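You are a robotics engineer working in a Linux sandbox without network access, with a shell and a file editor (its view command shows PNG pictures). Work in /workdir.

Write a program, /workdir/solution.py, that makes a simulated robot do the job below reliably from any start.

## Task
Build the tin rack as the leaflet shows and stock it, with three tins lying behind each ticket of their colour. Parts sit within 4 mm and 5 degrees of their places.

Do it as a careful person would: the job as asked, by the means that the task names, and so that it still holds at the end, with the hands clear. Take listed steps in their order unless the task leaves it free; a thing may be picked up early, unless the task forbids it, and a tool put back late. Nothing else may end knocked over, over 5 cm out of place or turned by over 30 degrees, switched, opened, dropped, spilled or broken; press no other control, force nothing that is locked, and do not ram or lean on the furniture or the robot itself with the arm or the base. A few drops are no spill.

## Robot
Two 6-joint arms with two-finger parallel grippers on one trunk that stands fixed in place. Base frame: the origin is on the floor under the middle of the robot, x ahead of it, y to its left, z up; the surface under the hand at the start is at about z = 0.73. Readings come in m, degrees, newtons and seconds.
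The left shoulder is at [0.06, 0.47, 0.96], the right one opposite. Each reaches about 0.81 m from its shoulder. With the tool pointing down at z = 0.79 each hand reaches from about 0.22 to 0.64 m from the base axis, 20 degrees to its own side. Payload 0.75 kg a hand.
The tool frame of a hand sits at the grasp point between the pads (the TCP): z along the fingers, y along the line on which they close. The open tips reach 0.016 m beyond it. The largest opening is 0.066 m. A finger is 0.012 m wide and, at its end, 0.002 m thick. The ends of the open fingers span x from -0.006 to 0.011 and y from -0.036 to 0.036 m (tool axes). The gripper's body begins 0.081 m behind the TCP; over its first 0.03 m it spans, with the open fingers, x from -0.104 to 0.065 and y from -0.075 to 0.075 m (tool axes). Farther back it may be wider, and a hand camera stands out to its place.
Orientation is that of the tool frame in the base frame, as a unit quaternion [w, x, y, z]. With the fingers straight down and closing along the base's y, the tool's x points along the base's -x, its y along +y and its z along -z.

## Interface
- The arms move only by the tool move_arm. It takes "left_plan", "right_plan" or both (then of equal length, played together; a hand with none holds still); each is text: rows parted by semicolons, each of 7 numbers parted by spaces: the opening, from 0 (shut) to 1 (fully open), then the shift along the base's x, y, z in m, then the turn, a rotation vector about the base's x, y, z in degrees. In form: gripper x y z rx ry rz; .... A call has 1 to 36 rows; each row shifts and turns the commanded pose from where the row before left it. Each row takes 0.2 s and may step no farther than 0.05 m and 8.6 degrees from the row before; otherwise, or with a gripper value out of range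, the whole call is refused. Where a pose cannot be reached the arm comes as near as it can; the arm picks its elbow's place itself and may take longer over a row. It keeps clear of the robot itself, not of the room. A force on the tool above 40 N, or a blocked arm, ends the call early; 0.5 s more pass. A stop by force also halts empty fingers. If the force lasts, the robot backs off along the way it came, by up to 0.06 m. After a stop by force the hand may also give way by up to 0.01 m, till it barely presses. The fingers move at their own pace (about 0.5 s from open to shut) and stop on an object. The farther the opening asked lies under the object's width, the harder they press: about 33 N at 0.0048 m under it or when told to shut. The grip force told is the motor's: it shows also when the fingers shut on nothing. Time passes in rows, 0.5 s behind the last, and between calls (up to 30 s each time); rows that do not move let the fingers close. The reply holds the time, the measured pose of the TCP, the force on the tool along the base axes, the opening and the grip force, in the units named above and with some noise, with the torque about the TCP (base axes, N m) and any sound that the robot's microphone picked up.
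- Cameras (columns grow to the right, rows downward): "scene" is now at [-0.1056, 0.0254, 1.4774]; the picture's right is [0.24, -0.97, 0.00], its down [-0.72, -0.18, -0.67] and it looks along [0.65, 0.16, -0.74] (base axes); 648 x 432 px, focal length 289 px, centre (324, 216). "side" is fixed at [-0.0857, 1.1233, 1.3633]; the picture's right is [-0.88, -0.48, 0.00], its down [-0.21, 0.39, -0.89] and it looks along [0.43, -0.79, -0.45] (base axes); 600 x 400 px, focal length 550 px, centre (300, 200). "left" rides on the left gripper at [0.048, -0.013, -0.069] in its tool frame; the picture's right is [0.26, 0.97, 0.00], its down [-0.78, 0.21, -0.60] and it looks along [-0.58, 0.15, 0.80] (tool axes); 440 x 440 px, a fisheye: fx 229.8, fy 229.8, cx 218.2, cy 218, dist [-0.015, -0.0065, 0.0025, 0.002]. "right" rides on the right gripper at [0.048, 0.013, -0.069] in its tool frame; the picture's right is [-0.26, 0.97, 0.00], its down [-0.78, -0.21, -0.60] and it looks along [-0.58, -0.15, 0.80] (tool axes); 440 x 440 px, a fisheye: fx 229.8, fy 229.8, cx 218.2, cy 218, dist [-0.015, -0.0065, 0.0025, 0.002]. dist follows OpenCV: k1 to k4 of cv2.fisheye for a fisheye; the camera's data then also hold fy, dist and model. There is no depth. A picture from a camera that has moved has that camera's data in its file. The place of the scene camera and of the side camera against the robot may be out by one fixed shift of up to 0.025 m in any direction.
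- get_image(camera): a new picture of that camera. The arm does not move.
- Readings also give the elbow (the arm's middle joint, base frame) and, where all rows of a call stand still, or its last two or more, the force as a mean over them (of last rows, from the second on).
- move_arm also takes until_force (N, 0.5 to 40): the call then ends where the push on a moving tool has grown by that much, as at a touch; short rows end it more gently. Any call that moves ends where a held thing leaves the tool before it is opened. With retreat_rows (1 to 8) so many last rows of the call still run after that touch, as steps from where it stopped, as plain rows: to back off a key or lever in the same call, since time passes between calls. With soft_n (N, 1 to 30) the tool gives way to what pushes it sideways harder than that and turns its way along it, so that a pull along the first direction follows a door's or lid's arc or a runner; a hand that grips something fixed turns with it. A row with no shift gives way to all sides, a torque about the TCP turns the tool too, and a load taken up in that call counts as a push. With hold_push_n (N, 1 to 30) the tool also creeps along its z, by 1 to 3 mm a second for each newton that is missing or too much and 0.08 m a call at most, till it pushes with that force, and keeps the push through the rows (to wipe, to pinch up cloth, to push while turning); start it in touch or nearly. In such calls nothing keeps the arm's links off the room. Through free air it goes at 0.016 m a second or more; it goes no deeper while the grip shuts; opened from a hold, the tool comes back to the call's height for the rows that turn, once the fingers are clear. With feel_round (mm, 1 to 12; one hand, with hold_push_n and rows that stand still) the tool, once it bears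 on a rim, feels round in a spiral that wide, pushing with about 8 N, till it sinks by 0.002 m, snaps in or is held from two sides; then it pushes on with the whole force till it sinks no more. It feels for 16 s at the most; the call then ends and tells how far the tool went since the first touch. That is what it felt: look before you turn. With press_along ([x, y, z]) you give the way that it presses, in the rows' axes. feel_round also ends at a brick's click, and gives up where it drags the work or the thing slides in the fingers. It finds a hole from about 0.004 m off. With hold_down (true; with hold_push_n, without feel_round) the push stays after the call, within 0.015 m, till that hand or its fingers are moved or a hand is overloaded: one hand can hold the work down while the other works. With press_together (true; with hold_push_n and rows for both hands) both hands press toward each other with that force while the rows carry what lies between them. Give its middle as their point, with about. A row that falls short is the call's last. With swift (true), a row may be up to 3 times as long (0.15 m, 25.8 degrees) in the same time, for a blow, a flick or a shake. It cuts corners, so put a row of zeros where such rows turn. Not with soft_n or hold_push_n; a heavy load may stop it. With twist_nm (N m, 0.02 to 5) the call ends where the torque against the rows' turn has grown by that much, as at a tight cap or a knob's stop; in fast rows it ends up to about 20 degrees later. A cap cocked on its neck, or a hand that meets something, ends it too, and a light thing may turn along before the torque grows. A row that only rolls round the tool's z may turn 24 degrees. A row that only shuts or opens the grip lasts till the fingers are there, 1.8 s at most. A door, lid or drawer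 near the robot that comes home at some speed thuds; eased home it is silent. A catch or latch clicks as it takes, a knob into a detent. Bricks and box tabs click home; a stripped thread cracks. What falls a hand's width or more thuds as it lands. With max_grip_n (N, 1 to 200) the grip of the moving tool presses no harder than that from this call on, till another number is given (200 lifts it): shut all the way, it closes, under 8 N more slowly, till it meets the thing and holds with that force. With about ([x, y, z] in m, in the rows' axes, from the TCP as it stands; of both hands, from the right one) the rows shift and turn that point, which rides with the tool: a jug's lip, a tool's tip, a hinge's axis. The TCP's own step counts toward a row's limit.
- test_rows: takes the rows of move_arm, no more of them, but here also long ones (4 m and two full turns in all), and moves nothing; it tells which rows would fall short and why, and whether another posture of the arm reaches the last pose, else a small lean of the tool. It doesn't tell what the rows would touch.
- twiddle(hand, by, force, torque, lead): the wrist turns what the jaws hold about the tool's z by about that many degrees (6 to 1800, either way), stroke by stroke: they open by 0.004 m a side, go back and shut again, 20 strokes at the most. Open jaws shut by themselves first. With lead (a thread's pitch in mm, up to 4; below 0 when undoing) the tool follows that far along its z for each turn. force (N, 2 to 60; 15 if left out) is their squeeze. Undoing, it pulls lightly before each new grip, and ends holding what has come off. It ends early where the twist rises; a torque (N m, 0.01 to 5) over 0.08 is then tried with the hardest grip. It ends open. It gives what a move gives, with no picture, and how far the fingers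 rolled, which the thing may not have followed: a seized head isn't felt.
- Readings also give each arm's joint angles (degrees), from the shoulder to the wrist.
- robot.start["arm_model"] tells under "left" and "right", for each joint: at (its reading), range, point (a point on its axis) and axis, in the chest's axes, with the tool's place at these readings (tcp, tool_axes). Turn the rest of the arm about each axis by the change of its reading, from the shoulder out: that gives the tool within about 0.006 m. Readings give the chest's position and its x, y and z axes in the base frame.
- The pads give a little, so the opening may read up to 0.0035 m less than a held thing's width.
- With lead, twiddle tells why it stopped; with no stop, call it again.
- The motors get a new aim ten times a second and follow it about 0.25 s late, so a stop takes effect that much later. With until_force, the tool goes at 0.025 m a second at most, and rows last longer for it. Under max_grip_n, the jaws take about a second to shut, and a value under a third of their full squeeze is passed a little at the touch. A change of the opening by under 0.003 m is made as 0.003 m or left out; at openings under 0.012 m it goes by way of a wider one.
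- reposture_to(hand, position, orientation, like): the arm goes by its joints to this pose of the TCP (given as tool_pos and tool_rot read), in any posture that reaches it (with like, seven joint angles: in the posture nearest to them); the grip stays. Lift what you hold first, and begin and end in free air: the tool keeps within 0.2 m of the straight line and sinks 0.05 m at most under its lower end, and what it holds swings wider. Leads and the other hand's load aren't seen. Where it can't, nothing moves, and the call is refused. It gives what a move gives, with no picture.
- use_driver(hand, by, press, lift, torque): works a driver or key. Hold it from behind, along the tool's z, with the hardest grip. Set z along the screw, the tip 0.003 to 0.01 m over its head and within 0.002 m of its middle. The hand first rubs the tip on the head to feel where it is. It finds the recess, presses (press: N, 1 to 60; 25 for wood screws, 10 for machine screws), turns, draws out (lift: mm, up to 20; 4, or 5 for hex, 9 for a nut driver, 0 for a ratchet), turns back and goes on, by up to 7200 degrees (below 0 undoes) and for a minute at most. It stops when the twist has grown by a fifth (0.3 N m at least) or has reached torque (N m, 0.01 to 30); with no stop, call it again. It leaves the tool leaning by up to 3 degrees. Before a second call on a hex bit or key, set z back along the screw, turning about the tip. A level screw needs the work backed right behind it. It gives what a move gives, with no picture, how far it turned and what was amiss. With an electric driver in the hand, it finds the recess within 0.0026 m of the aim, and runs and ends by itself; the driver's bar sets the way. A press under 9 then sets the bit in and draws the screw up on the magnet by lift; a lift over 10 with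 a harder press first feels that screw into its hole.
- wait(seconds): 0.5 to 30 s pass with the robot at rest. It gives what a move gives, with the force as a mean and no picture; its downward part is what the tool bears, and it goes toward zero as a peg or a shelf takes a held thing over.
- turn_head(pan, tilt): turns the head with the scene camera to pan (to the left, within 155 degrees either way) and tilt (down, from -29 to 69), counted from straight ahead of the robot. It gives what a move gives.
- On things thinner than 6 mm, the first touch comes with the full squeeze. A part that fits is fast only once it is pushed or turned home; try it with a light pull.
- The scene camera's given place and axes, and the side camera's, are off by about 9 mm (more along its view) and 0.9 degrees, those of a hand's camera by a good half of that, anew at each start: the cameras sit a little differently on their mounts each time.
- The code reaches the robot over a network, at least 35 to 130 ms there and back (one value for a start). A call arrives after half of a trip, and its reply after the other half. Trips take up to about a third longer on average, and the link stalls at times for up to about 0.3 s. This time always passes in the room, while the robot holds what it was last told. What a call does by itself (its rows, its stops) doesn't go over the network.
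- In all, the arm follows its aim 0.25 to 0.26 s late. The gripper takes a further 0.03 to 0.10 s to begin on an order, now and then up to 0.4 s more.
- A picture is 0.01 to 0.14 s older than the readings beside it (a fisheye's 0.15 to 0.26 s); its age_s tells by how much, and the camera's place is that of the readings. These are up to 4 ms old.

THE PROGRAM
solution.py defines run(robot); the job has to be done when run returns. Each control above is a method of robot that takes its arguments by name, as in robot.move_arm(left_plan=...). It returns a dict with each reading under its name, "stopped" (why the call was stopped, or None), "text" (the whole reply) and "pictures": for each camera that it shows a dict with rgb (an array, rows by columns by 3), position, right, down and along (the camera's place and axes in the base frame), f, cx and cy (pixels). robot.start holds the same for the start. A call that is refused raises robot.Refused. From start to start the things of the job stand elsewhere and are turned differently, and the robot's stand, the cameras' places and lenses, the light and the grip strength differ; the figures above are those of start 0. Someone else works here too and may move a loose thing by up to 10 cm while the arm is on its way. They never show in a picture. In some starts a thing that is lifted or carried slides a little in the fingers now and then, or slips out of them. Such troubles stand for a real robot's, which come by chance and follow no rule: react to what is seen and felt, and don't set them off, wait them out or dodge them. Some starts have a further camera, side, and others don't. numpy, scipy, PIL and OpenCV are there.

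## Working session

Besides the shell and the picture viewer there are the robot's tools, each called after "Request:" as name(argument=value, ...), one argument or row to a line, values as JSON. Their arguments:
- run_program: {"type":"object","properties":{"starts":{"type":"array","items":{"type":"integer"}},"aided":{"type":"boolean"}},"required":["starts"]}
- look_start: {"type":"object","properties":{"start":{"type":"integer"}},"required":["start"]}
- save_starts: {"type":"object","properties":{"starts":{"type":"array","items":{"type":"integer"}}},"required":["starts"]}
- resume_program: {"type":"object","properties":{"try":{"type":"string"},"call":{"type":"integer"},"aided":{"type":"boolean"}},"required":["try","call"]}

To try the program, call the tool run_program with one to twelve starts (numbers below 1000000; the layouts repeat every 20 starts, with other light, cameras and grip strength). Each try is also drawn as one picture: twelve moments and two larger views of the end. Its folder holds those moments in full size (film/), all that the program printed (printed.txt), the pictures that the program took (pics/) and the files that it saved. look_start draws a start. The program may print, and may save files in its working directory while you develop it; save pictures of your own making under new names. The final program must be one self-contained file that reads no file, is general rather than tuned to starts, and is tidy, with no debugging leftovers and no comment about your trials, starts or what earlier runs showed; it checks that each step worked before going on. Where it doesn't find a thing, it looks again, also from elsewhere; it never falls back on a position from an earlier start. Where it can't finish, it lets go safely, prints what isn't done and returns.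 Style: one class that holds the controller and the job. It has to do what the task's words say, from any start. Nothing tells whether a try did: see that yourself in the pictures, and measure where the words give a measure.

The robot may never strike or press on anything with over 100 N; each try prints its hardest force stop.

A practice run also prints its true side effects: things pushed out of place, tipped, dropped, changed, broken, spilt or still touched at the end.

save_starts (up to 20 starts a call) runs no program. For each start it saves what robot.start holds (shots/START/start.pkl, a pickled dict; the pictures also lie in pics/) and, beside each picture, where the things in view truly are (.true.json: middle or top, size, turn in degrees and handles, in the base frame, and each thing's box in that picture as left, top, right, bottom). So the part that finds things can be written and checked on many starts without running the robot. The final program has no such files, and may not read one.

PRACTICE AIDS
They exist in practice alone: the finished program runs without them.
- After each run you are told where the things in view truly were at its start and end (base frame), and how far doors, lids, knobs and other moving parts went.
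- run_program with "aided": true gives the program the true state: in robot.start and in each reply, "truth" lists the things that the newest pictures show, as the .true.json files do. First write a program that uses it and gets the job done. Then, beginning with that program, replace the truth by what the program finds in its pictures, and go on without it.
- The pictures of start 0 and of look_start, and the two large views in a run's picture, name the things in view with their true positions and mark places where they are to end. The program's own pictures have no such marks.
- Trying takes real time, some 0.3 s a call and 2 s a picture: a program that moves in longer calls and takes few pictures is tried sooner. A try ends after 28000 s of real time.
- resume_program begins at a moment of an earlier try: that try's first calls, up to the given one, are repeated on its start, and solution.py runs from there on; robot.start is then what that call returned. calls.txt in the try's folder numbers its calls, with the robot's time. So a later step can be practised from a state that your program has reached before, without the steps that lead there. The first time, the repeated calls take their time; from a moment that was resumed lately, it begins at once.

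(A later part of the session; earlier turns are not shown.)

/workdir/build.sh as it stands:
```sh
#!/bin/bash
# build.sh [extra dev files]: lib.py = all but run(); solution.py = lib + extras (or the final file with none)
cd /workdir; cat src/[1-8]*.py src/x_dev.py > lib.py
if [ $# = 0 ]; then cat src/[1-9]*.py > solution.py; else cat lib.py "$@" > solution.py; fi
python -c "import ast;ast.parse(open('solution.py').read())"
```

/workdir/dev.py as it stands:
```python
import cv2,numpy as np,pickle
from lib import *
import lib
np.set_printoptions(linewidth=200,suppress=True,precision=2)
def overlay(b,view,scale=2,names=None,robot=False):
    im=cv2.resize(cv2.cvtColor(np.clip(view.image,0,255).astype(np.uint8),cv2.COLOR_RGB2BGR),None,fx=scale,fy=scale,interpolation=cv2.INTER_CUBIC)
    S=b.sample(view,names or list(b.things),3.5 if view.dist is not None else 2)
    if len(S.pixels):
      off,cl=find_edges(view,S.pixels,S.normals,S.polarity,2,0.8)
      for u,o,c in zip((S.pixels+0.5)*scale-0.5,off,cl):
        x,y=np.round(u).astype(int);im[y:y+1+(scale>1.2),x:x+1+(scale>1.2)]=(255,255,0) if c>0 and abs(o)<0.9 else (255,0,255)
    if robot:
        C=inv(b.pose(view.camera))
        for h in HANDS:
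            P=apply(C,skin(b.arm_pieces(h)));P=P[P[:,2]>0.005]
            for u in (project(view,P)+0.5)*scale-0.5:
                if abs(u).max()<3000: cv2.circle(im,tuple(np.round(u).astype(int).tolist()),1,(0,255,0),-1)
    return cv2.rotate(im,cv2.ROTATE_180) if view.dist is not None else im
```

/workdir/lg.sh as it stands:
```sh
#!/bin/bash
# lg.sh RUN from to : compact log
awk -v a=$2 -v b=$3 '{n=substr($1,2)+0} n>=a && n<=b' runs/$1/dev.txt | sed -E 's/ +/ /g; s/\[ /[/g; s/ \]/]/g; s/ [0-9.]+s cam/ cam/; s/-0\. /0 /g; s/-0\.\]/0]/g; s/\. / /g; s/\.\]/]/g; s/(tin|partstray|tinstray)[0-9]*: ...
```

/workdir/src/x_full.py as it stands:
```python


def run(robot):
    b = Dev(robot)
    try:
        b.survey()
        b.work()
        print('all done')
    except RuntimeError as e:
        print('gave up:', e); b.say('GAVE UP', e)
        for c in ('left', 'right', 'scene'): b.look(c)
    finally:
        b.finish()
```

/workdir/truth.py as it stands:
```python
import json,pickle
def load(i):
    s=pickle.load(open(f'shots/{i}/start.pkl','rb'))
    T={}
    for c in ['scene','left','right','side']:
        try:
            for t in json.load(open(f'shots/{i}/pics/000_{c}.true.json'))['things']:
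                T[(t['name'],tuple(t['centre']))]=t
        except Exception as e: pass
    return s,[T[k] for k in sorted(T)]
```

```bash
cd /workdir && cat fake.py t_fake.py t_plan.py; ls runs | tail -30
```

```text
"""kinematic stand-in for the robot, with perfect sight, to test planning offline"""
from dev import *
from truth import load
import io,sys
class FakeRobot:
    class Refused(Exception): pass
    def __init__(s,i):
        s.start,s.T=load(i);s.cmd={};s.gap={h:0.066 for h in HANDS};s.t=0;s.b=None
    def reply(s):
        r=dict(t=s.t,stopped=None,text='')
        for h in HANDS:
            a=s.b.arms[h];T=s.cmd.setdefault(h,forward(a.shoulder,a.angles));q,reach=inverse(a.shoulder,T)
            if reach>0.6045: print('REACH',h,reach)
            T=forward(a.shoulder,q)
            r[h+'_joint angles']=np.insert(q*a.signs/DEG,2,0);r[h+'_tool_pos']=T[:3,3];r[h+'_tool_rot']=np.roll(Rotation.from_matrix(T[:3,:3]).as_quat(),1)
            r[h+'_finger_gap']=s.gap[h];r[h+'_contact_force']=[0,0,0];r[h+'_finger_force']=0
        return r
    def reposture_to(s,hand,position,orientation):
        T=shift(*position);T[:3,:3]=Rotation.from_quat(np.roll(orientation,-1)).as_matrix();s.cmd[hand]=T;return s.reply()
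    def move_arm(s,**kw):
        for h in HANDS:
            for row in kw.get(h+'_plan','').split(';'):
                if not row: continue
                v=np.array(row.split(),float);T=s.cmd[h];N=to_pose(np.r_[0,0,0,v[4:]*DEG])@T;N[:3,3]=T[:3,3]+v[1:4];s.cmd[h]=N;s.t+=0.2
                assert np.linalg.norm(v[1:4])<=0.05 and np.linalg.norm(v[4:])<=8.6 and 0<=v[0]<=1
                w=s.b.width_between(h);s.gap[h]=max(v[0]*0.066,w)
        s.t+=0.6;return s.reply()
class Fake(Dev):
    def __init__(s,i,quiet=True):
        lib.LAG[:,[1,3,4]]=0;lib.LAG[:,2]*=0.01
        r=FakeRobot(i);super().__init__(r);r.b=s;s.T=r.T;s.out=io.StringIO() if quiet else sys.stdout;s.nlook=0
    def mark(s,tag): s.say('MARK',tag)
    def width_between(s,h):
        p=apply(s.pose(h),PAD)
        for n,t in s.things.items():
            if hasattr(t.shape,'width') and clearance(p[None],solids([(n,t.shape,s.pose(n))]))<0.001: return (t.shape.width-1)*MM
        return 0
    def find_kit(s):
        T=s.T;B=[t for t in T if 'base' in t['name']][0];r=min([t for t in T if t['name']=='ramp'],key=lambda t:t['centre'][0]);n=[t for t in T if t['name'].endswith(' tin')];c=np.mean([t['centre'] for t in n],0)
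        P={'base':shift(*B['centre'][:2],TABLE)@at(1.8,0,0,B['yaw']+90),'parts tray':shift(r['centre'][0]+.138,r['centre'][1]-.0225,TABLE),'tins tray':shift(c[0],c[1],TABLE)@turn(2,(n[0]['yaw']+90)*DEG)@at(46,0,0),'leaflet':shift(B['centre'][0]+.17,B['centre'][1]-0.03,TABLE)}
        for name,X in P.items():
            s.add_thing(name,name,None,X,spread(.1,.1))
            for kind,local in KIT.get(name,()): s.add_thing(f"{kind} {len(s.things)}",kind,name,local,spread(.1,.1))
        for n,c in zip([n for n in s.things if s.things[n].kind in('tin','ticket')],'brgrbggrbgbr'): s.things[n].votes[{'r':'red','g':'green','b':'blue'}[c]]=5
    def look(s,camera,*single):
        s.views.setdefault(camera,make_view(s.robot.start['pictures'][camera],camera+' camera'))
        s.nlook+=1;return SimpleNamespace(camera=camera+' camera',matches={n:(100,0.9) for n in s.things})
    def let_go(s,hand,name):
        super().let_go(hand,name);s.frames[name].local=s.way[1]
from fake import *
for i in map(int,sys.argv[1:]):
    t=time.time();b=Fake(i)
    try: b.survey();b.work();r='ok'
    except RuntimeError as e: r=str(e)
    L=b.out.getvalue();open('v/fake_%d.txt'%i,'w').write(L)
    print(i,r,'calls',b.robot.n,'looks',b.nlook,'t %.0f'%b.reply['t'],'takes',L.count('TAKE'),'missed',L.count('MISSED'),'places',L.count('PLACE'),'failed',L.count('FAILED'),'cpu %.0f'%(time.time()-t),flush=True)
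from fake import *
import sys
def desc(b,name,g):
    G=b.grasps[b.things[name].kind].poses[g];p=apply(G,PAD)*1e3
    return 'u%d z%d p%d%s'%(p[0],p[2],round(np.degrees(np.arctan2(G[0,2],-G[2,2]))),'f' if G[1,1]<0 else '')
def plan(b,name,seat):
    picks={h:b.pick_costs(h,name) for h in HANDS};gr=b.grasps[b.things[name].kind]
    go=[b.costs_to_go(name,seat,k) for k in (0,1,2)]
    h=min(HANDS,key=lambda h:(picks[h][0]+go[2][h]).min());tot=picks[h][0]+go[2][h];g=tot.argmin()
    s='%s %.1f %s %s roll%d'%(name,tot[g],h[0],desc(b,name,g),b.pick_ways(name)[picks[h][1][g]][1]);k=2
    if not np.isfinite(tot[g]): return s+' pick %.1f place %.1f'%(min(p[0].min() for p in picks.values()),min(p.min() for p in go[0].values()))
    while go[k][h][g]<go[0][h][g]:
        k-=1;h=OTHER[h];g=np.where(gr.apart[g],go[k][h]+gr.costs,np.inf).argmin();s+=' -> %s %s'%(h[0],desc(b,name,g))
    if name.startswith('tin'):
        w=b.place_ways(name,seat)[b.place_costs(h,name,seat,gr.poses[g:g+1])[1][0]][0];d=to_step(inv(b.pose('base')@seat)@w);s+=' back%d up%d roll%d'%(d[1]*1e3,d[2]*1e3,round(d[3]/DEG))
    return s
for i in map(int,sys.argv[1:]):
    t=time.time();b=Fake(i);b.find_kit();print('== layout',i,{k:(len(g.poses),int(g.apart.sum())) for k,g in b.grasps.items()},'%.1f'%(time.time()-t))
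    def put(name,seat):
        print('  ',plan(b,name,seat),'y%d'%(seat[1,3]*1e3));b.hang(name,'base');b.frames[name].local=seat;b.seated[name]=seat
    for kind in('ramp','divider','header','ticket'):
        S=seats(kind);N=[n for n in b.things if b.things[n].kind==kind]
        if kind=='ticket':
            for c,s in list(zip(LANES,S))[::-1]: put([n for n in N if b.colour(n)==c][0],s)
            continue
        while N:
            c,n,j=b.match_up(N,S)[0];put(n,S.pop(j));N.remove(n)
    for row in range(3):
        for c in LANES:
            N=[n for n in b.things if b.things[n].kind=='tin' and n not in b.seated and b.colour(n)==c]
            _,n,_=b.match_up(N,[tin_seat(c,row)])[0];put(n,tin_seat(c,row))
    print('%.1f'%(time.time()-t))
002_start0
003_start1
004_start1
004_start2
004_start3
004_start5
005_start1
006_start1
006_start2
006_start6
006_start7
007_start1
007_start2
007_start3
007_start5
007_start6
007_start8
008_start1
009_start1
010_start0
010_start1
010_start10
010_start3
010_start4
010_start6
010_start8
010_start9
```

```bash
cd /workdir && cat dev.py; ./lg.sh 010_start10 140 215 200
```

```text
import cv2,numpy as np,pickle
from lib import *
import lib
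np.set_printoptions(linewidth=200,suppress=True,precision=2)
def overlay(b,view,scale=2,names=None,robot=False):
    im=cv2.resize(cv2.cvtColor(np.clip(view.image,0,255).astype(np.uint8),cv2.COLOR_RGB2BGR),None,fx=scale,fy=scale,interpolation=cv2.INTER_CUBIC)
    S=b.sample(view,names or list(b.things),3.5 if view.dist is not None else 2)
    if len(S.pixels):
      off,cl=find_edges(view,S.pixels,S.normals,S.polarity,2,0.8)
      for u,o,c in zip((S.pixels+0.5)*scale-0.5,off,cl):
        x,y=np.round(u).astype(int);im[y:y+1+(scale>1.2),x:x+1+(scale>1.2)]=(255,255,0) if c>0 and abs(o)<0.9 else (255,0,255)
    if robot:
        C=inv(b.pose(view.camera))
        for h in HANDS:
            P=apply(C,skin(b.arm_pieces(h)));P=P[P[:,2]>0.005]
            for u in (project(view,P)+0.5)*scale-0.5:
                if abs(u).max()<3000: cv2.circle(im,tuple(np.round(u).astype(int).tolist()),1,(0,255,0),-1)
    return cv2.rotate(im,cv2.ROTATE_180) if view.dist is not None else im
[140 305] l touch [434 -10 801] err [0.5 -0.1 0.8] [0 0 0.1] F [1.6 -1.6 1.8] gap 5.0 
[142 307] l move [426 -9 854] err [-1.1 0.5 -0.4] [0.1 -0.1 -0.1] F [2.2 -3.8 -3.9] gap 15.1 
[143 307] look right cam [-0.1 0.1 0.1][0 0 0] base:88/0.98 divider9:94/0.90 divider 9[0.1 -0.3 0.6][0 0.3 0.1] base[0.1 0 0][0 0 0.1] off [-0.3 -0.7 -0.2][0.1 0.2 0]
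[144 307] look left cam [0.2 0 0.4][0 0 0.1] base:34/0.74 divider9:42/0.93 divider 9[0.1 0.4 -0.1][0.3 -0.1 0] off [-0.3 -0.3 -0.2][0.4 0.2 0]
[144 307] DONE divider 9 [-0.3 -0.3 -0.2][0.4 0.2 0] 48s
[144 307] MARK bring divider 10 to y=121
[144 307] TAKE left divider 10 u15.0 y0.0 z51.6 p0.0 roll 0
[145 312] l move [602 331 860] err [2.4 2 -0.6] [0 0 0.2] F [-2.1 0.3 1.9] gap 22.1 
[146 312] look left cam [0.1 -0.1 0.4][0 -0.3 0] divider10:58/0.86 divider 10[0 0.5 -0.1][-0.1 0 -0.1] 
[147 314] l move [600 329 806] err [-0.6 -0.4 0.5] [-0.1 -0.3 -0.1] F [0.7 0.2 3.3] gap 22.1 
[148 316] took gap 5.0 force 26 u15.1 y0.0 z51.0 p-0.1
[149 317] l touch [598 329 848] err [-0.7 0.1 -1.9] [0.1 0.1 0] F [1.6 -0.5 -3.9] gap 5.0 
[149 317] PLACE left divider 10 u15.1 y0.0 z51.0 p-0.1
[150 323] l move [480 145 848] err [-0.7 -3 1.6] [-0.3 -0.1 -0.2] F [0.4 0.5 1.8] gap 5.0 off [-0.3 -3.7 41.3][-0.5 -0.1 -0.2]
[151 323] look left cam [0.7 0.6 -0.2][-0.2 -0.1 0] base:26/1.00 divider10:65/0.57 divider 10[-0.7 -0.5 -0.1][-0.4 0.3 0.1] off [-0.3 -3.9 41][-1 0.1 -0.1]
[152 328] r move [320 77 978] err [1.7 -0.3 0] [-0.2 0.3 -0.3] F [-2.7 -12.3 -2] gap 65.9 
[153 330] l move [481 142 841] err [0.4 -6.7 14] [-1 -0.9 -0.1] F [-0.2 -0.8 15.6] gap 5.3 off [2.1 -7.4 33.7][-0.8 -1 -0.1]
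[154 330] look right cam [-1.1 0.1 -0.7][-0.1 0 0.1] base:142/0.85 divider10:66/0.59 divider 10[-1.8 0.1 -7.3][0.3 0 -0.1] off [0.2 -7.8 26.1][-0.5 -1 -0.2]
[155 330] look left cam [0 0 0.2][0 0 0] divider10:64/0.05 divider 10[0 0 0][0 -0.1 0] off [0.2 -7.9 26.3][-0.6 -1 -0.2]
[155 330] PLACE left divider 10 u17.5 y0.3 z58.4 p0.2
[156 332] l move [482 149 851] err [-1.1 0.6 -2.8] [0.1 0.2 -0.2] F [0 -1.7 -3.3] gap 5.0 off [-1.3 0.6 37.3][0.1 0.2 -0.2]
[157 332] look left cam [0.1 0.2 -0.1][0 0 0] base:45/0.82 divider10:66/0.48 divider 10[-0.2 0.4 0.5][0.2 0.4 0] off [-1.6 1.1 37.7][0.3 0.5 -0.2]
[158 334] r move [319 78 979] err [0.2 0.4 1] [0.1 0 -0.1] F [3.2 14.4 0.6] gap 65.9 
[159 335] l move [484 147 841] err [1 -1 6.9] [-0.3 -0.3 0.2] F [-0.8 0.4 9.7] gap 5.0 off [1.4 -1.3 26.8][-0.2 -0.3 0.2]
[160 335] look right cam [-0.2 0 -0.4][0 0 0] base:143/0.81 divider10:71/0.51 divider 10[1.6 0.1 -3.4][0.1 0.4 0] off [3 -1.4 23.3][-0.1 0.1 0.2]
[161 335] look left cam [0 0.1 0.2][0 0 0] base:25/0.60 divider10:67/0.24 off [3.1 -1.4 23.4][-0.1 0.1 0.2]
[161 335] PLACE left divider 10 u15.4 y0.2 z61.7 p0.9
[162 337] l move [481 149 855] err [-0.4 0.2 -2.1] [0.3 0.2 0] F [5 -3.5 -2.8] gap 5.0 off [-0.8 0.4 38][0.3 0.3 0]
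[163 337] look left cam [0 0.2 -0.1][0 0 0] base:45/0.60 divider10:67/0.52 divider 10[0 0.2 0.2][0.1 0.1 0] off [-0.7 0.8 38.1][0.4 0.4 0]
[164 339] r move [318 78 978] err [-0.3 0.2 -0.2] [0 0 0] F [2.8 7.7 2.3] gap 65.9 
[165 341] l move [482 147 841] err [1.5 -2.1 3.5] [-0.3 -0.1 0.1] F [0.4 -0.8 10.3] gap 5.0 off [1.9 -2.3 23.5][-0.3 -0.2 0.1]
[166 341] look right cam [-0.1 -0.1 -0.1][0 0 0] base:143/0.84 divider10:69/0.58 divider 10[0.1 0 -0.3][0.1 0.2 0] off [2 -2.3 23.2][-0.2 0 0.1]
[167 341] look left cam [-0.1 0 0.1][0 0 0] base:25/0.16 divider10:67/0.31 off [2 -2.3 23.2][-0.2 0 0.1]
[168 343] l touch [483 144 840] err [4.7 -6.7 19.6] [-1.4 -1.8 -0.1] F [-0.2 -1.6 20.1] gap 5.3 off [4.3 -5.5 22.4][-0.7 -1.2 -0.2]
[169 343] look right cam [-0.1 0 -0.1][0 0 0] base:135/0.87 divider10:66/0.68 divider 10[-2.1 0 -1][-0.1 1.2 0] off [2 -5.6 21.3][-0.8 0 -0.2]
[170 343] look left cam [0 0.2 0][0 0 0] divider10:66/0.14 divider 10[0.2 0 -0.3][0 0 0] off [2.2 -5.4 21][-0.8 0 -0.2]
[171 345] l touch [482 145 849] err [-1.1 0.7 -0.1] [0.1 0.3 0.1] F [0.1 -0.8 -5.4] gap 5.0 off [0.6 -4.8 30][-0.7 0.3 -0.1]
[171 345] PLACE left divider 10 u15.4 y0.2 z63.6 p2.3
[172 347] l move [480 149 860] err [-1.5 0.4 0.8] [-0.1 0 0.1] F [6.2 -4.9 -2.5] gap 5.0 off [-1.5 0.1 40.8][-0.1 0 0.1]
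[173 347] look left cam [0.2 0.2 -0.3][0 0 0] base:47/0.60 divider10:66/0.55 divider 10[0.1 0.2 0.1][0.1 0 0] off [-1.2 0.4 40.7][0 0 0.1]
[174 349] r move [319 78 979] err [-0.4 0.1 1.1] [0 -0.1 -0.1] F [0.1 0.3 -0.4] gap 65.9 
[175 350] l move [480 150 839] err [-0.6 0.9 -0.4] [0 -0.1 0] F [-1.2 0.2 3.3] gap 5.0 off [-0.6 0.8 19.6][0 -0.1 0]
[176 350] look right cam [0 0 -0.1][0 0 0] base:139/0.85 divider10:72/0.53 divider 10[1.5 0 -0.6][0 -0.4 0] off [1 0.7 19][0 -0.5 -0.1]
[177 350] look left cam [-0.2 0 0][-0.1 0 0] base:40/0.53 divider10:66/0.53 divider 10[-0.1 -0.1 0.3][0 0 0.1] off [0.7 0.5 19.2][-0.1 -0.4 0]
[178 353] l touch [480 149 830] err [2.1 -1.9 7.1] [-0.9 -0.8 0.1] F [-3.3 2.6 8.6] gap 5.0 off [0 -0.6 10.1][-0.3 -0.1 0.1]
[179 353] look right cam [0 0 -0.1][0 0 0] base:129/0.90 divider10:68/0.54 divider 10[-0.5 0 1.2][0 1 0] off [-0.4 -0.6 11.4][-0.4 0.8 0.1]
[180 353] look left cam [0 0 -0.1][0 0 0] divider10:65/0.55 off [-0.4 -0.6 11.4][-0.3 0.8 0.1]
[181 358] l touch [479 149 829] err [3.3 -2.9 7.8] [-0.6 -0.9 -0.3] F [8.2 -7.7 1.3] gap 5.0 off [0.6 0.4 10.8][0 -0.2 -0.3]
[182 358] look right cam [0 0 0][0 0 0] base:137/0.85 divider10:68/0.54 divider 10[1 0 0][0 -0.3 0] off [1.6 0.9 10.7][0 -0.6 -0.3]
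[183 358] look left cam [0 -0.1 0.4][0 0 0] base:37/0.38 divider10:64/0.05 off [1.5 0.7 11][0 -0.6 -0.3]
[184 360] l touch [479 149 848] err [-0.5 -0.2 -1.1] [0 0.3 0.1] F [0.3 -0.6 -5.1] gap 5.0 off [0.6 0.4 29][-0.1 -0.3 -0.2]
[184 360] PLACE left divider 10 u13.2 y0.3 z62.7 p2.6
[185 361] l move [478 149 857] err [-0.2 0.3 -1.8] [0.3 0.5 0.1] F [1.1 -0.4 -4.1] gap 5.0 off [-0.9 0.5 38.4][0.2 0.5 0.1]
[186 361] look left cam [0.1 0.1 0][0 -0.1 0] base:45/0.49 divider10:64/0.19 off [-0.7 0.7 38.4][0.2 0.5 0.1]
[186 361] PLACE left divider 10 u13.2 y0.3 z62.8 p2.6
[187 363] l move [479 148 858] err [0.8 -0.1 -0.2] [0 0 0.1] F [9.5 -6.7 -2.4] gap 5.0 off [0.8 0 39.8][0 0 0.1]
[188 363] look left cam [0 0.1 0.1][0 0 0] base:45/0.27 divider10:67/0.57 divider 10[1.5 -0.6 -3.5][-0.2 -1.3 0.1] off [2.3 -0.5 36.4][-0.1 -1.3 0.2]
[189 365] r move [318 77 977] err [-0.5 0.3 -0.9] [0 0 0.1] F [1.6 9 1.2] gap 65.9 
[190 366] l move [478 148 842] err [-1 -1 -0.1] [-0.1 -0.1 -0.1] F [-0.5 -0.1 3.6] gap 5.0 off [-0.7 -1.1 19.9][-0.1 -0.1 -0.1]
[191 366] look right cam [0 -0.1 0][0 0 0] base:139/0.86 divider10:70/0.80 divider 10[-2.1 0 -6.8][-0.2 1 -0.1] off [-3 -1.5 12.9][-0.3 0.8 -0.2]
[192 366] look left cam [0 0 0.1][0 0 0] divider10:68/0.75 divider 10[0.1 0 -0.1][-0.2 0 0] off [-2.9 -1.5 12.9][-0.4 0.8 -0.2]
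[193 369] l touch [478 146 841] err [1.2 -4 8.6] [-0.7 -0.8 -0.1] F [0.5 0.3 10.8] gap 5.0 off [-0.6 -2.5 11.5][-0.1 -0.2 -0.1]
[194 369] look right cam [0 0 0][0 0 0] base:131/0.89 divider10:66/0.91 divider 10[-0.2 0 -0.7][0 0.1 0] off [-0.8 -2.7 10.8][-0.1 -0.1 -0.1]
[195 369] look left cam [0 0.2 -0.1][0 0 0] divider10:68/0.91 divider 10[0.4 0.1 -0.3][0 -0.1 0] off [-0.5 -2.4 10.5][-0.1 -0.1 -0.1]
[196 374] l touch [478 148 840] err [1.6 -3.6 7.3] [-0.5 -0.5 -0.1] F [7.9 -6.9 -0.2] gap 5.0 off [-1.5 -0.6 10.4][0.1 0.2 -0.1]
[197 374] look right cam [0 -0.1 0][0 0 0] base:131/0.90 divider10:71/0.83 divider 10[0.7 -0.1 -0.8][-0.1 0 0] base[-0.1 -0.1 0][0 0 0] off [-0.8 -0.7 9.6][0 0.2 -0.1]
[198 374] look left cam [0.1 0.1 0][0 0 0] divider10:69/0.41 divider 10[-0.1 -0.2 0][-0.2 0 0] off [-0.8 -0.8 9.6][-0.2 0.2 -0.2]
[199 380] l touch [477 150 834] err [0.9 -2.1 0.7] [-0.1 -0.3 -0.1] F [9 -9.4 -2.8] gap 5.0 off [-3.2 2.2 3.4][0.4 0.4 -0.1]
[200 382] l touch [478 148 830] err [1.9 -1.7 5.7] [-0.6 -0.7 -0.1] F [1.4 -2.1 9.3] gap 5.0 off [-0.4 0 -1.3][0 0 -0.1]
[201 383] l touch [478 149 830] err [-0.1 0.2 0.1] [0.1 0.1 0] F [0.6 0.7 -0.9] gap 5.0 
[203 386] l move [476 149 882] err [-1.5 0.8 -2.3] [0.1 0.5 -0.1] F [-0.2 -1.6 -3.5] gap 15.1 
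[204 386] look right cam [0 0 0][0 0 0] base:130/0.89 divider10:75/0.95 divider 10[-0.2 0.3 0][-0.1 -0.1 -0.2] off [-0.5 0.3 -1.3][-0.2 -0.1 -0.3]
[205 386] look left cam [-0.1 0.2 -0.1][0 0 0] base:66/0.47 divider10:28/1.00 off [-0.4 0.4 -1.4][-0.2 -0.1 -0.3]
[205 386] DONE divider 10 [-0.4 0.4 -1.4][-0.2 -0.1 -0.3] 78s
[205 386] MARK bring header 21 to y=0
[205 386] TAKE right header 21 u60.0 y0.0 z38.5 p-30.0 roll 0
[206 391] r move [527 -361 830] err [-0.5 -0.6 -1.3] [0 0 -0.2] F [6.8 0 -3.5] gap 22.1 
[207 391] look right cam [0.3 -0.5 -0.3][0.2 0 -0.2] header21:50/0.96 
[208 394] r move [528 -347 780] err [0.2 -0.7 -0.5] [0.1 0.1 -0.1] F [-4.5 0.4 2.6] gap 22.1 
[209 395] took gap 5.0 force 26 u60.6 y0.0 z37.8 p-30.1
[210 396] r touch [526 -347 822] err [-1.7 -0.1 -2.4] [0 0.3 0] F [-0.8 0.1 -5.2] gap 5.0 
[210 396] PLACE right header 21 u60.6 y0.0 z37.8 p-30.1
[211 401] r move [540 -49 908] err [-0.8 -0.1 1.2] [-0.1 0.2 -0.1] F [-11.4 -8.4 -1.6] gap 5.0 off [-0.9 -0.5 66.6][-0.2 0.1 0]
[212 401] look right cam [0.1 -1.4 0.1][0.1 -0.1 -0.1] base:39/0.87 header21:77/0.30 off [-0.5 -1.5 66.8][-0.1 0 -0.1]
[213 404] l move [465 106 1003] err [-0.1 -0.7 1.4] [0.1 -0.1 0] F [6.7 -6.6 0.5] gap 65.7 
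[214 406] r move [541 -49 886] err [-0.1 0.2 -0.2] [0.2 0.1 -0.2] F [1 0.1 2.8] gap 5.0 off [0 0.4 45.5][0.2 0.1 -0.2]
[215 406] look left cam [0.1 0.2 0.5][0.2 0 0] base:36/0.75 header21:190/0.73 header 21[-0.5 -0.6 -0.9][-0.6 0.1 -0.1] off [-1 0.9 44.7][0.3 0.7 -0.3]
```

```bash
cd /workdir && ls runs/010_start0 | head -80; cat runs/010_start0/printed.txt; ./lg.sh 010_start0 20 100 200
```

```text
calls.txt
dev.txt
film
film.png
look_11.pkl
look_13.pkl
look_15.pkl
look_17.pkl
look_19.pkl
look_21.pkl
look_23.pkl
look_25.pkl
look_3.pkl
look_31.pkl
look_34.pkl
look_35.pkl
look_41.pkl
look_42.pkl
look_44.pkl
look_49.pkl
look_5.pkl
look_52.pkl
look_53.pkl
look_59.pkl
look_60.pkl
look_62.pkl
look_63.pkl
look_64.pkl
look_65.pkl
look_7.pkl
look_9.pkl
moves.pkl
pics
printed.txt
solution.py
state_23.pkl
state_42.pkl
state_60.pkl
state_65.pkl
gave up: the ramp is not where it was
cpu 17 pics 27
[20 51] r move [372 -235 886] err [-1.2 -0.6 0.6] [0.1 0 0.2] F [3.5 4.3 -2] gap 65.9 
[21 51] look right cam [-4.7 -2.4 -2.8][-0.1 -0.2 0.4] base:42/0.88 base[-0.5 -1.3 0.1][0 0 0] 
[22 55] r move [444 -162 907] err [-0.7 -0.3 -0.8] [0.1 0.3 -0.3] F [-7.6 -6.3 -0.4] gap 65.9 
[23 55] look right cam [0.3 -3.6 -1.3][-0.2 0.1 0.4] base[1.9 2.1 0][0 0 0.3] 
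[23 55] MARK bring ramp 3 to y=-81
[23 55] TAKE left ramp 3 u25.5 y0.0 z23.6 p30.0f roll 0
[24 58] l move [435 411 817] err [0 0.8 1] [-0.1 0 0.1] F [1.6 -0.7 1.8] gap 62.0 
[25 58] look left cam [0 0.4 -0.1][0 -0.1 0.2] base:52/0.94 ramp3:158/0.83 
[26 60] l move [434 398 765] err [-0.7 0.5 0.1] [0.1 0 0.4] F [0.7 1.4 2.6] gap 62.0 
[27 62] took gap 49.5 force 33 u25.2 y-0.0 z23.5 p30.0f
[28 63] l touch [434 398 793] err [-0.4 0.3 -1.5] [0 0.1 -0.4] F [5.4 1.4 -8] gap 49.5 
[28 63] PLACE left ramp 3 u25.2 y-0.0 z23.5 p30.0f
[30 76] l move [527 15 809] err [1 0.1 2.1] [-0.1 -0.3 0] F [-8.1 12 0.3] gap 49.5 off [1.1 0.1 43.9][-0.2 -0.3 -0.1]
[31 76] look left cam [0.5 -0.7 -1.3][0.6 0.1 -0.1] base:129/0.90 ramp3:97/0.94 ramp 3[-0.4 0.1 0.7][0.1 0.3 -0.3] off [1.5 0.5 42.8][0.5 0 -0.6]
[32 84] r move [455 -123 871] err [0.2 -1 -1.2] [-0.1 0.1 0] F [0.5 1 2.6] gap 65.9 
[33 86] l move [527 15 787] err [0.9 0.1 0.6] [-0.1 -0.1 -0.2] F [-0.4 0.3 0.4] gap 49.5 off [0.9 0.1 22.6][-0.1 -0.1 -0.2]
[34 86] look right cam [-0.9 4.2 0.7][0.6 -0.2 0.5] base:189/0.96 ramp3:132/0.81 base[0.2 0 0][0 0 0.1] off [0.9 0.2 22.5][-0.1 -0.1 -0.1]
[35 86] look left cam [0.2 -0.2 -0.1][0.1 0 0] base:146/0.95 ramp3:99/0.91 ramp 3[-0.1 0 0.1][0 0 0] off [1 0.2 22.5][0 -0.1 -0.1]
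[36 88] l touch [525 16 772] err [1.1 -1.6 3.2] [-0.6 -0.5 -0.1] F [2.2 -2.9 0.1] gap 49.5 off [-0.9 0.4 8.3][-0.1 0.1 -0.1]
[37 90] l touch [527 14 765] err [2.6 -3 7.3] [-0.6 -0.7 -0.3] F [2.3 -4.5 4.3] gap 49.5 off [0.7 -0.8 0.4][-0.1 -0.2 -0.2]
[38 91] l touch [527 15 765] err [0 0.1 0.1] [0 0 0.1] F [3.5 -5.7 -0.2] gap 49.5 
[40 94] l move [515 15 816] err [0.4 0.1 -0.7] [0.1 0.2 0.2] F [8.6 -11.5 -3.5] gap 59.7 
[41 94] look right cam [-0.1 0.1 0][0 0 0] base:188/0.94 ramp3:119/0.86 ramp 3[-0.4 0.6 0.1][0.7 0.4 0.2] base[0 0.1 0][0 0 0] off [0.3 -0.1 0.5][0.6 0.2 0]
[42 94] look left cam [-0.2 -0.3 0][0 0 0.1] base:246/0.93 ramp3:160/0.78 ramp 3[0 -0.3 0.1][-0.2 0 0] off [0.3 -0.5 0.7][0.4 0.2 0]
[42 94] DONE ramp 3 [0.3 -0.5 0.7][0.4 0.2 0] 39s
[42 94] MARK bring ramp 2 to y=81
[42 94] TAKE left ramp 2 u25.5 y0.0 z23.6 p0.0 roll 0
[43 99] l move [357 386 824] err [-0.1 -1 0.9] [0.1 0 -0.3] F [4.1 -3.3 -2.2] gap 62.4 
[44 99] look left cam [-0.4 -0.7 -0.1][-0.2 -0.1 0.1] base:119/0.81 ramp4:63/0.06 ramp2:86/1.00 ramp 2[-0.1 0.3 0][0 0 -0.1] base[0 0.2 0][0 0 0] 
[45 101] l move [356 389 767] err [-1.2 1.1 -0.4] [0.2 -0.1 -0.2] F [0.2 -1.4 2.4] gap 62.4 
[46 103] took gap 49.5 force 33 u23.9 y0.0 z22.7 p-0.1
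[47 104] l touch [354 390 798] err [-1.5 0.6 0.7] [0.1 0.1 -0.1] F [-0.8 0.8 -6.3] gap 49.5 
[47 104] PLACE left ramp 2 u23.9 y0.0 z22.7 p-0.1
[48 110] l move [539 177 810] err [-1.9 -0.7 1.2] [0 0.1 -0.2] F [-9.1 6.2 0] gap 49.5 off [-2.4 -0.6 43.4][-0.1 0.2 -0.2]
[49 110] look left cam [0 -0.3 0][0.1 -0.1 0.1] base:86/0.95 ramp4:44/0.23 ramp2:63/0.98 ramp 2[-0.6 0 -0.1][0 0.2 -0.1] off [-3 -0.6 43.3][0 0.3 -0.2]
[50 116] r move [420 68 872] err [0.2 -1.1 0.6] [-0.2 0.1 0] F [-4.3 -7.2 2.9] gap 65.9 
[51 118] l move [541 178 788] err [-1 0.9 -0.5] [0.1 -0.1 -0.1] F [-2 0.7 0.9] gap 49.5 off [-1 1 21.5][0.1 -0.1 -0.1]
[52 118] look right cam [0.6 0 0][-0.2 0 -0.2] base:280/0.95 ramp2:142/0.83 ramp 2[-0.2 0 -0.7][0.1 -0.3 0] off [-1.1 0.9 20.7][0.3 -0.4 0]
[53 118] look left cam [-0.1 0 -0.1][0 0 0] base:81/0.93 ramp2:63/0.97 ramp 2[0 0 0.2][0 0.1 0] off [-1.2 1 20.9][0.4 -0.3 0]
[54 120] l touch [541 178 775] err [1.6 -1 2.9] [-0.2 -0.5 -0.1] F [-5.5 2.1 1.8] gap 49.5 off [-1.2 0.7 8][0.2 0.2 -0.1]
[55 122] l touch [541 177 768] err [2.1 -1.5 7.4] [-0.3 -0.5 -0.1] F [-0.1 0.2 10.3] gap 49.5 off [-0.9 0.3 0.4][0.1 0.2 -0.1]
[56 124] l touch [541 177 768] err [0.3 -0.2 0.2] [-0.1 -0.1 0] F [9.6 -5.8 1.4] gap 49.5 
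[58 127] l move [541 177 823] err [0 0.1 0.5] [0.1 0 -0.1] F [0.7 -0.7 -4.3] gap 59.7 
[59 127] look right cam [0 0.1 0][0 0 0] base:279/0.88 ramp2:123/0.92 ramp 2[0.8 0.3 0][0.4 -0.1 0] off [0 0.6 0.4][0.5 0.1 -0.1]
[60 127] look left cam [0.1 -0.2 0.4][0 0 0] base:186/0.95 ramp4:38/0.05 ramp2:88/1.00 ramp 2[-0.1 -0.3 0.3][-0.1 0 0.1] off [-0.2 0.3 0.8][0.4 0.1 0]
[60 127] DONE ramp 2 [-0.2 0.3 0.8][0.4 0.1 0] 33s
[60 127] MARK bring ramp 4 to y=0
[60 127] TAKE left ramp 4 u12.5 y0.0 z28.3 p15.0 roll 5
[61 133] l move [509 413 827] err [-0.7 2.4 -0.1] [0.1 0.3 0.4] F [0.8 -0.9 2.4] gap 62.4 
[62 133] look left cam [-0.4 0 -0.7][-0.1 -0.2 0.1] base:41/0.63 ramp4:92/0.22 
[62 133] MISSED gap 62.4 force 0 
[62 133] NOT DONE ramp 4 [-9.9 319.3 0.4][0 0 -87.8] 7s
[62 133] GAVE UP the ramp is not where it was
[63 133] look left cam [-0.1 0 -0.1][0 -0.1 0] base:40/0.65 
[64 133] look right cam [0 0.1 0][0 0 0] base:280/0.86 
[65 133] look scene cam [0.2 0.2 -0.1][0 0 0] base:46/0.80 
[65 133] MARK end
```

```bash
cd /workdir && export OMP_NUM_THREADS=1 OPENBLAS_NUM_THREADS=1 && ./build.sh src/x_full.py && python show.py 010_start10 1.3 151 154 155 157 191 195
```

```text
(no output)
```

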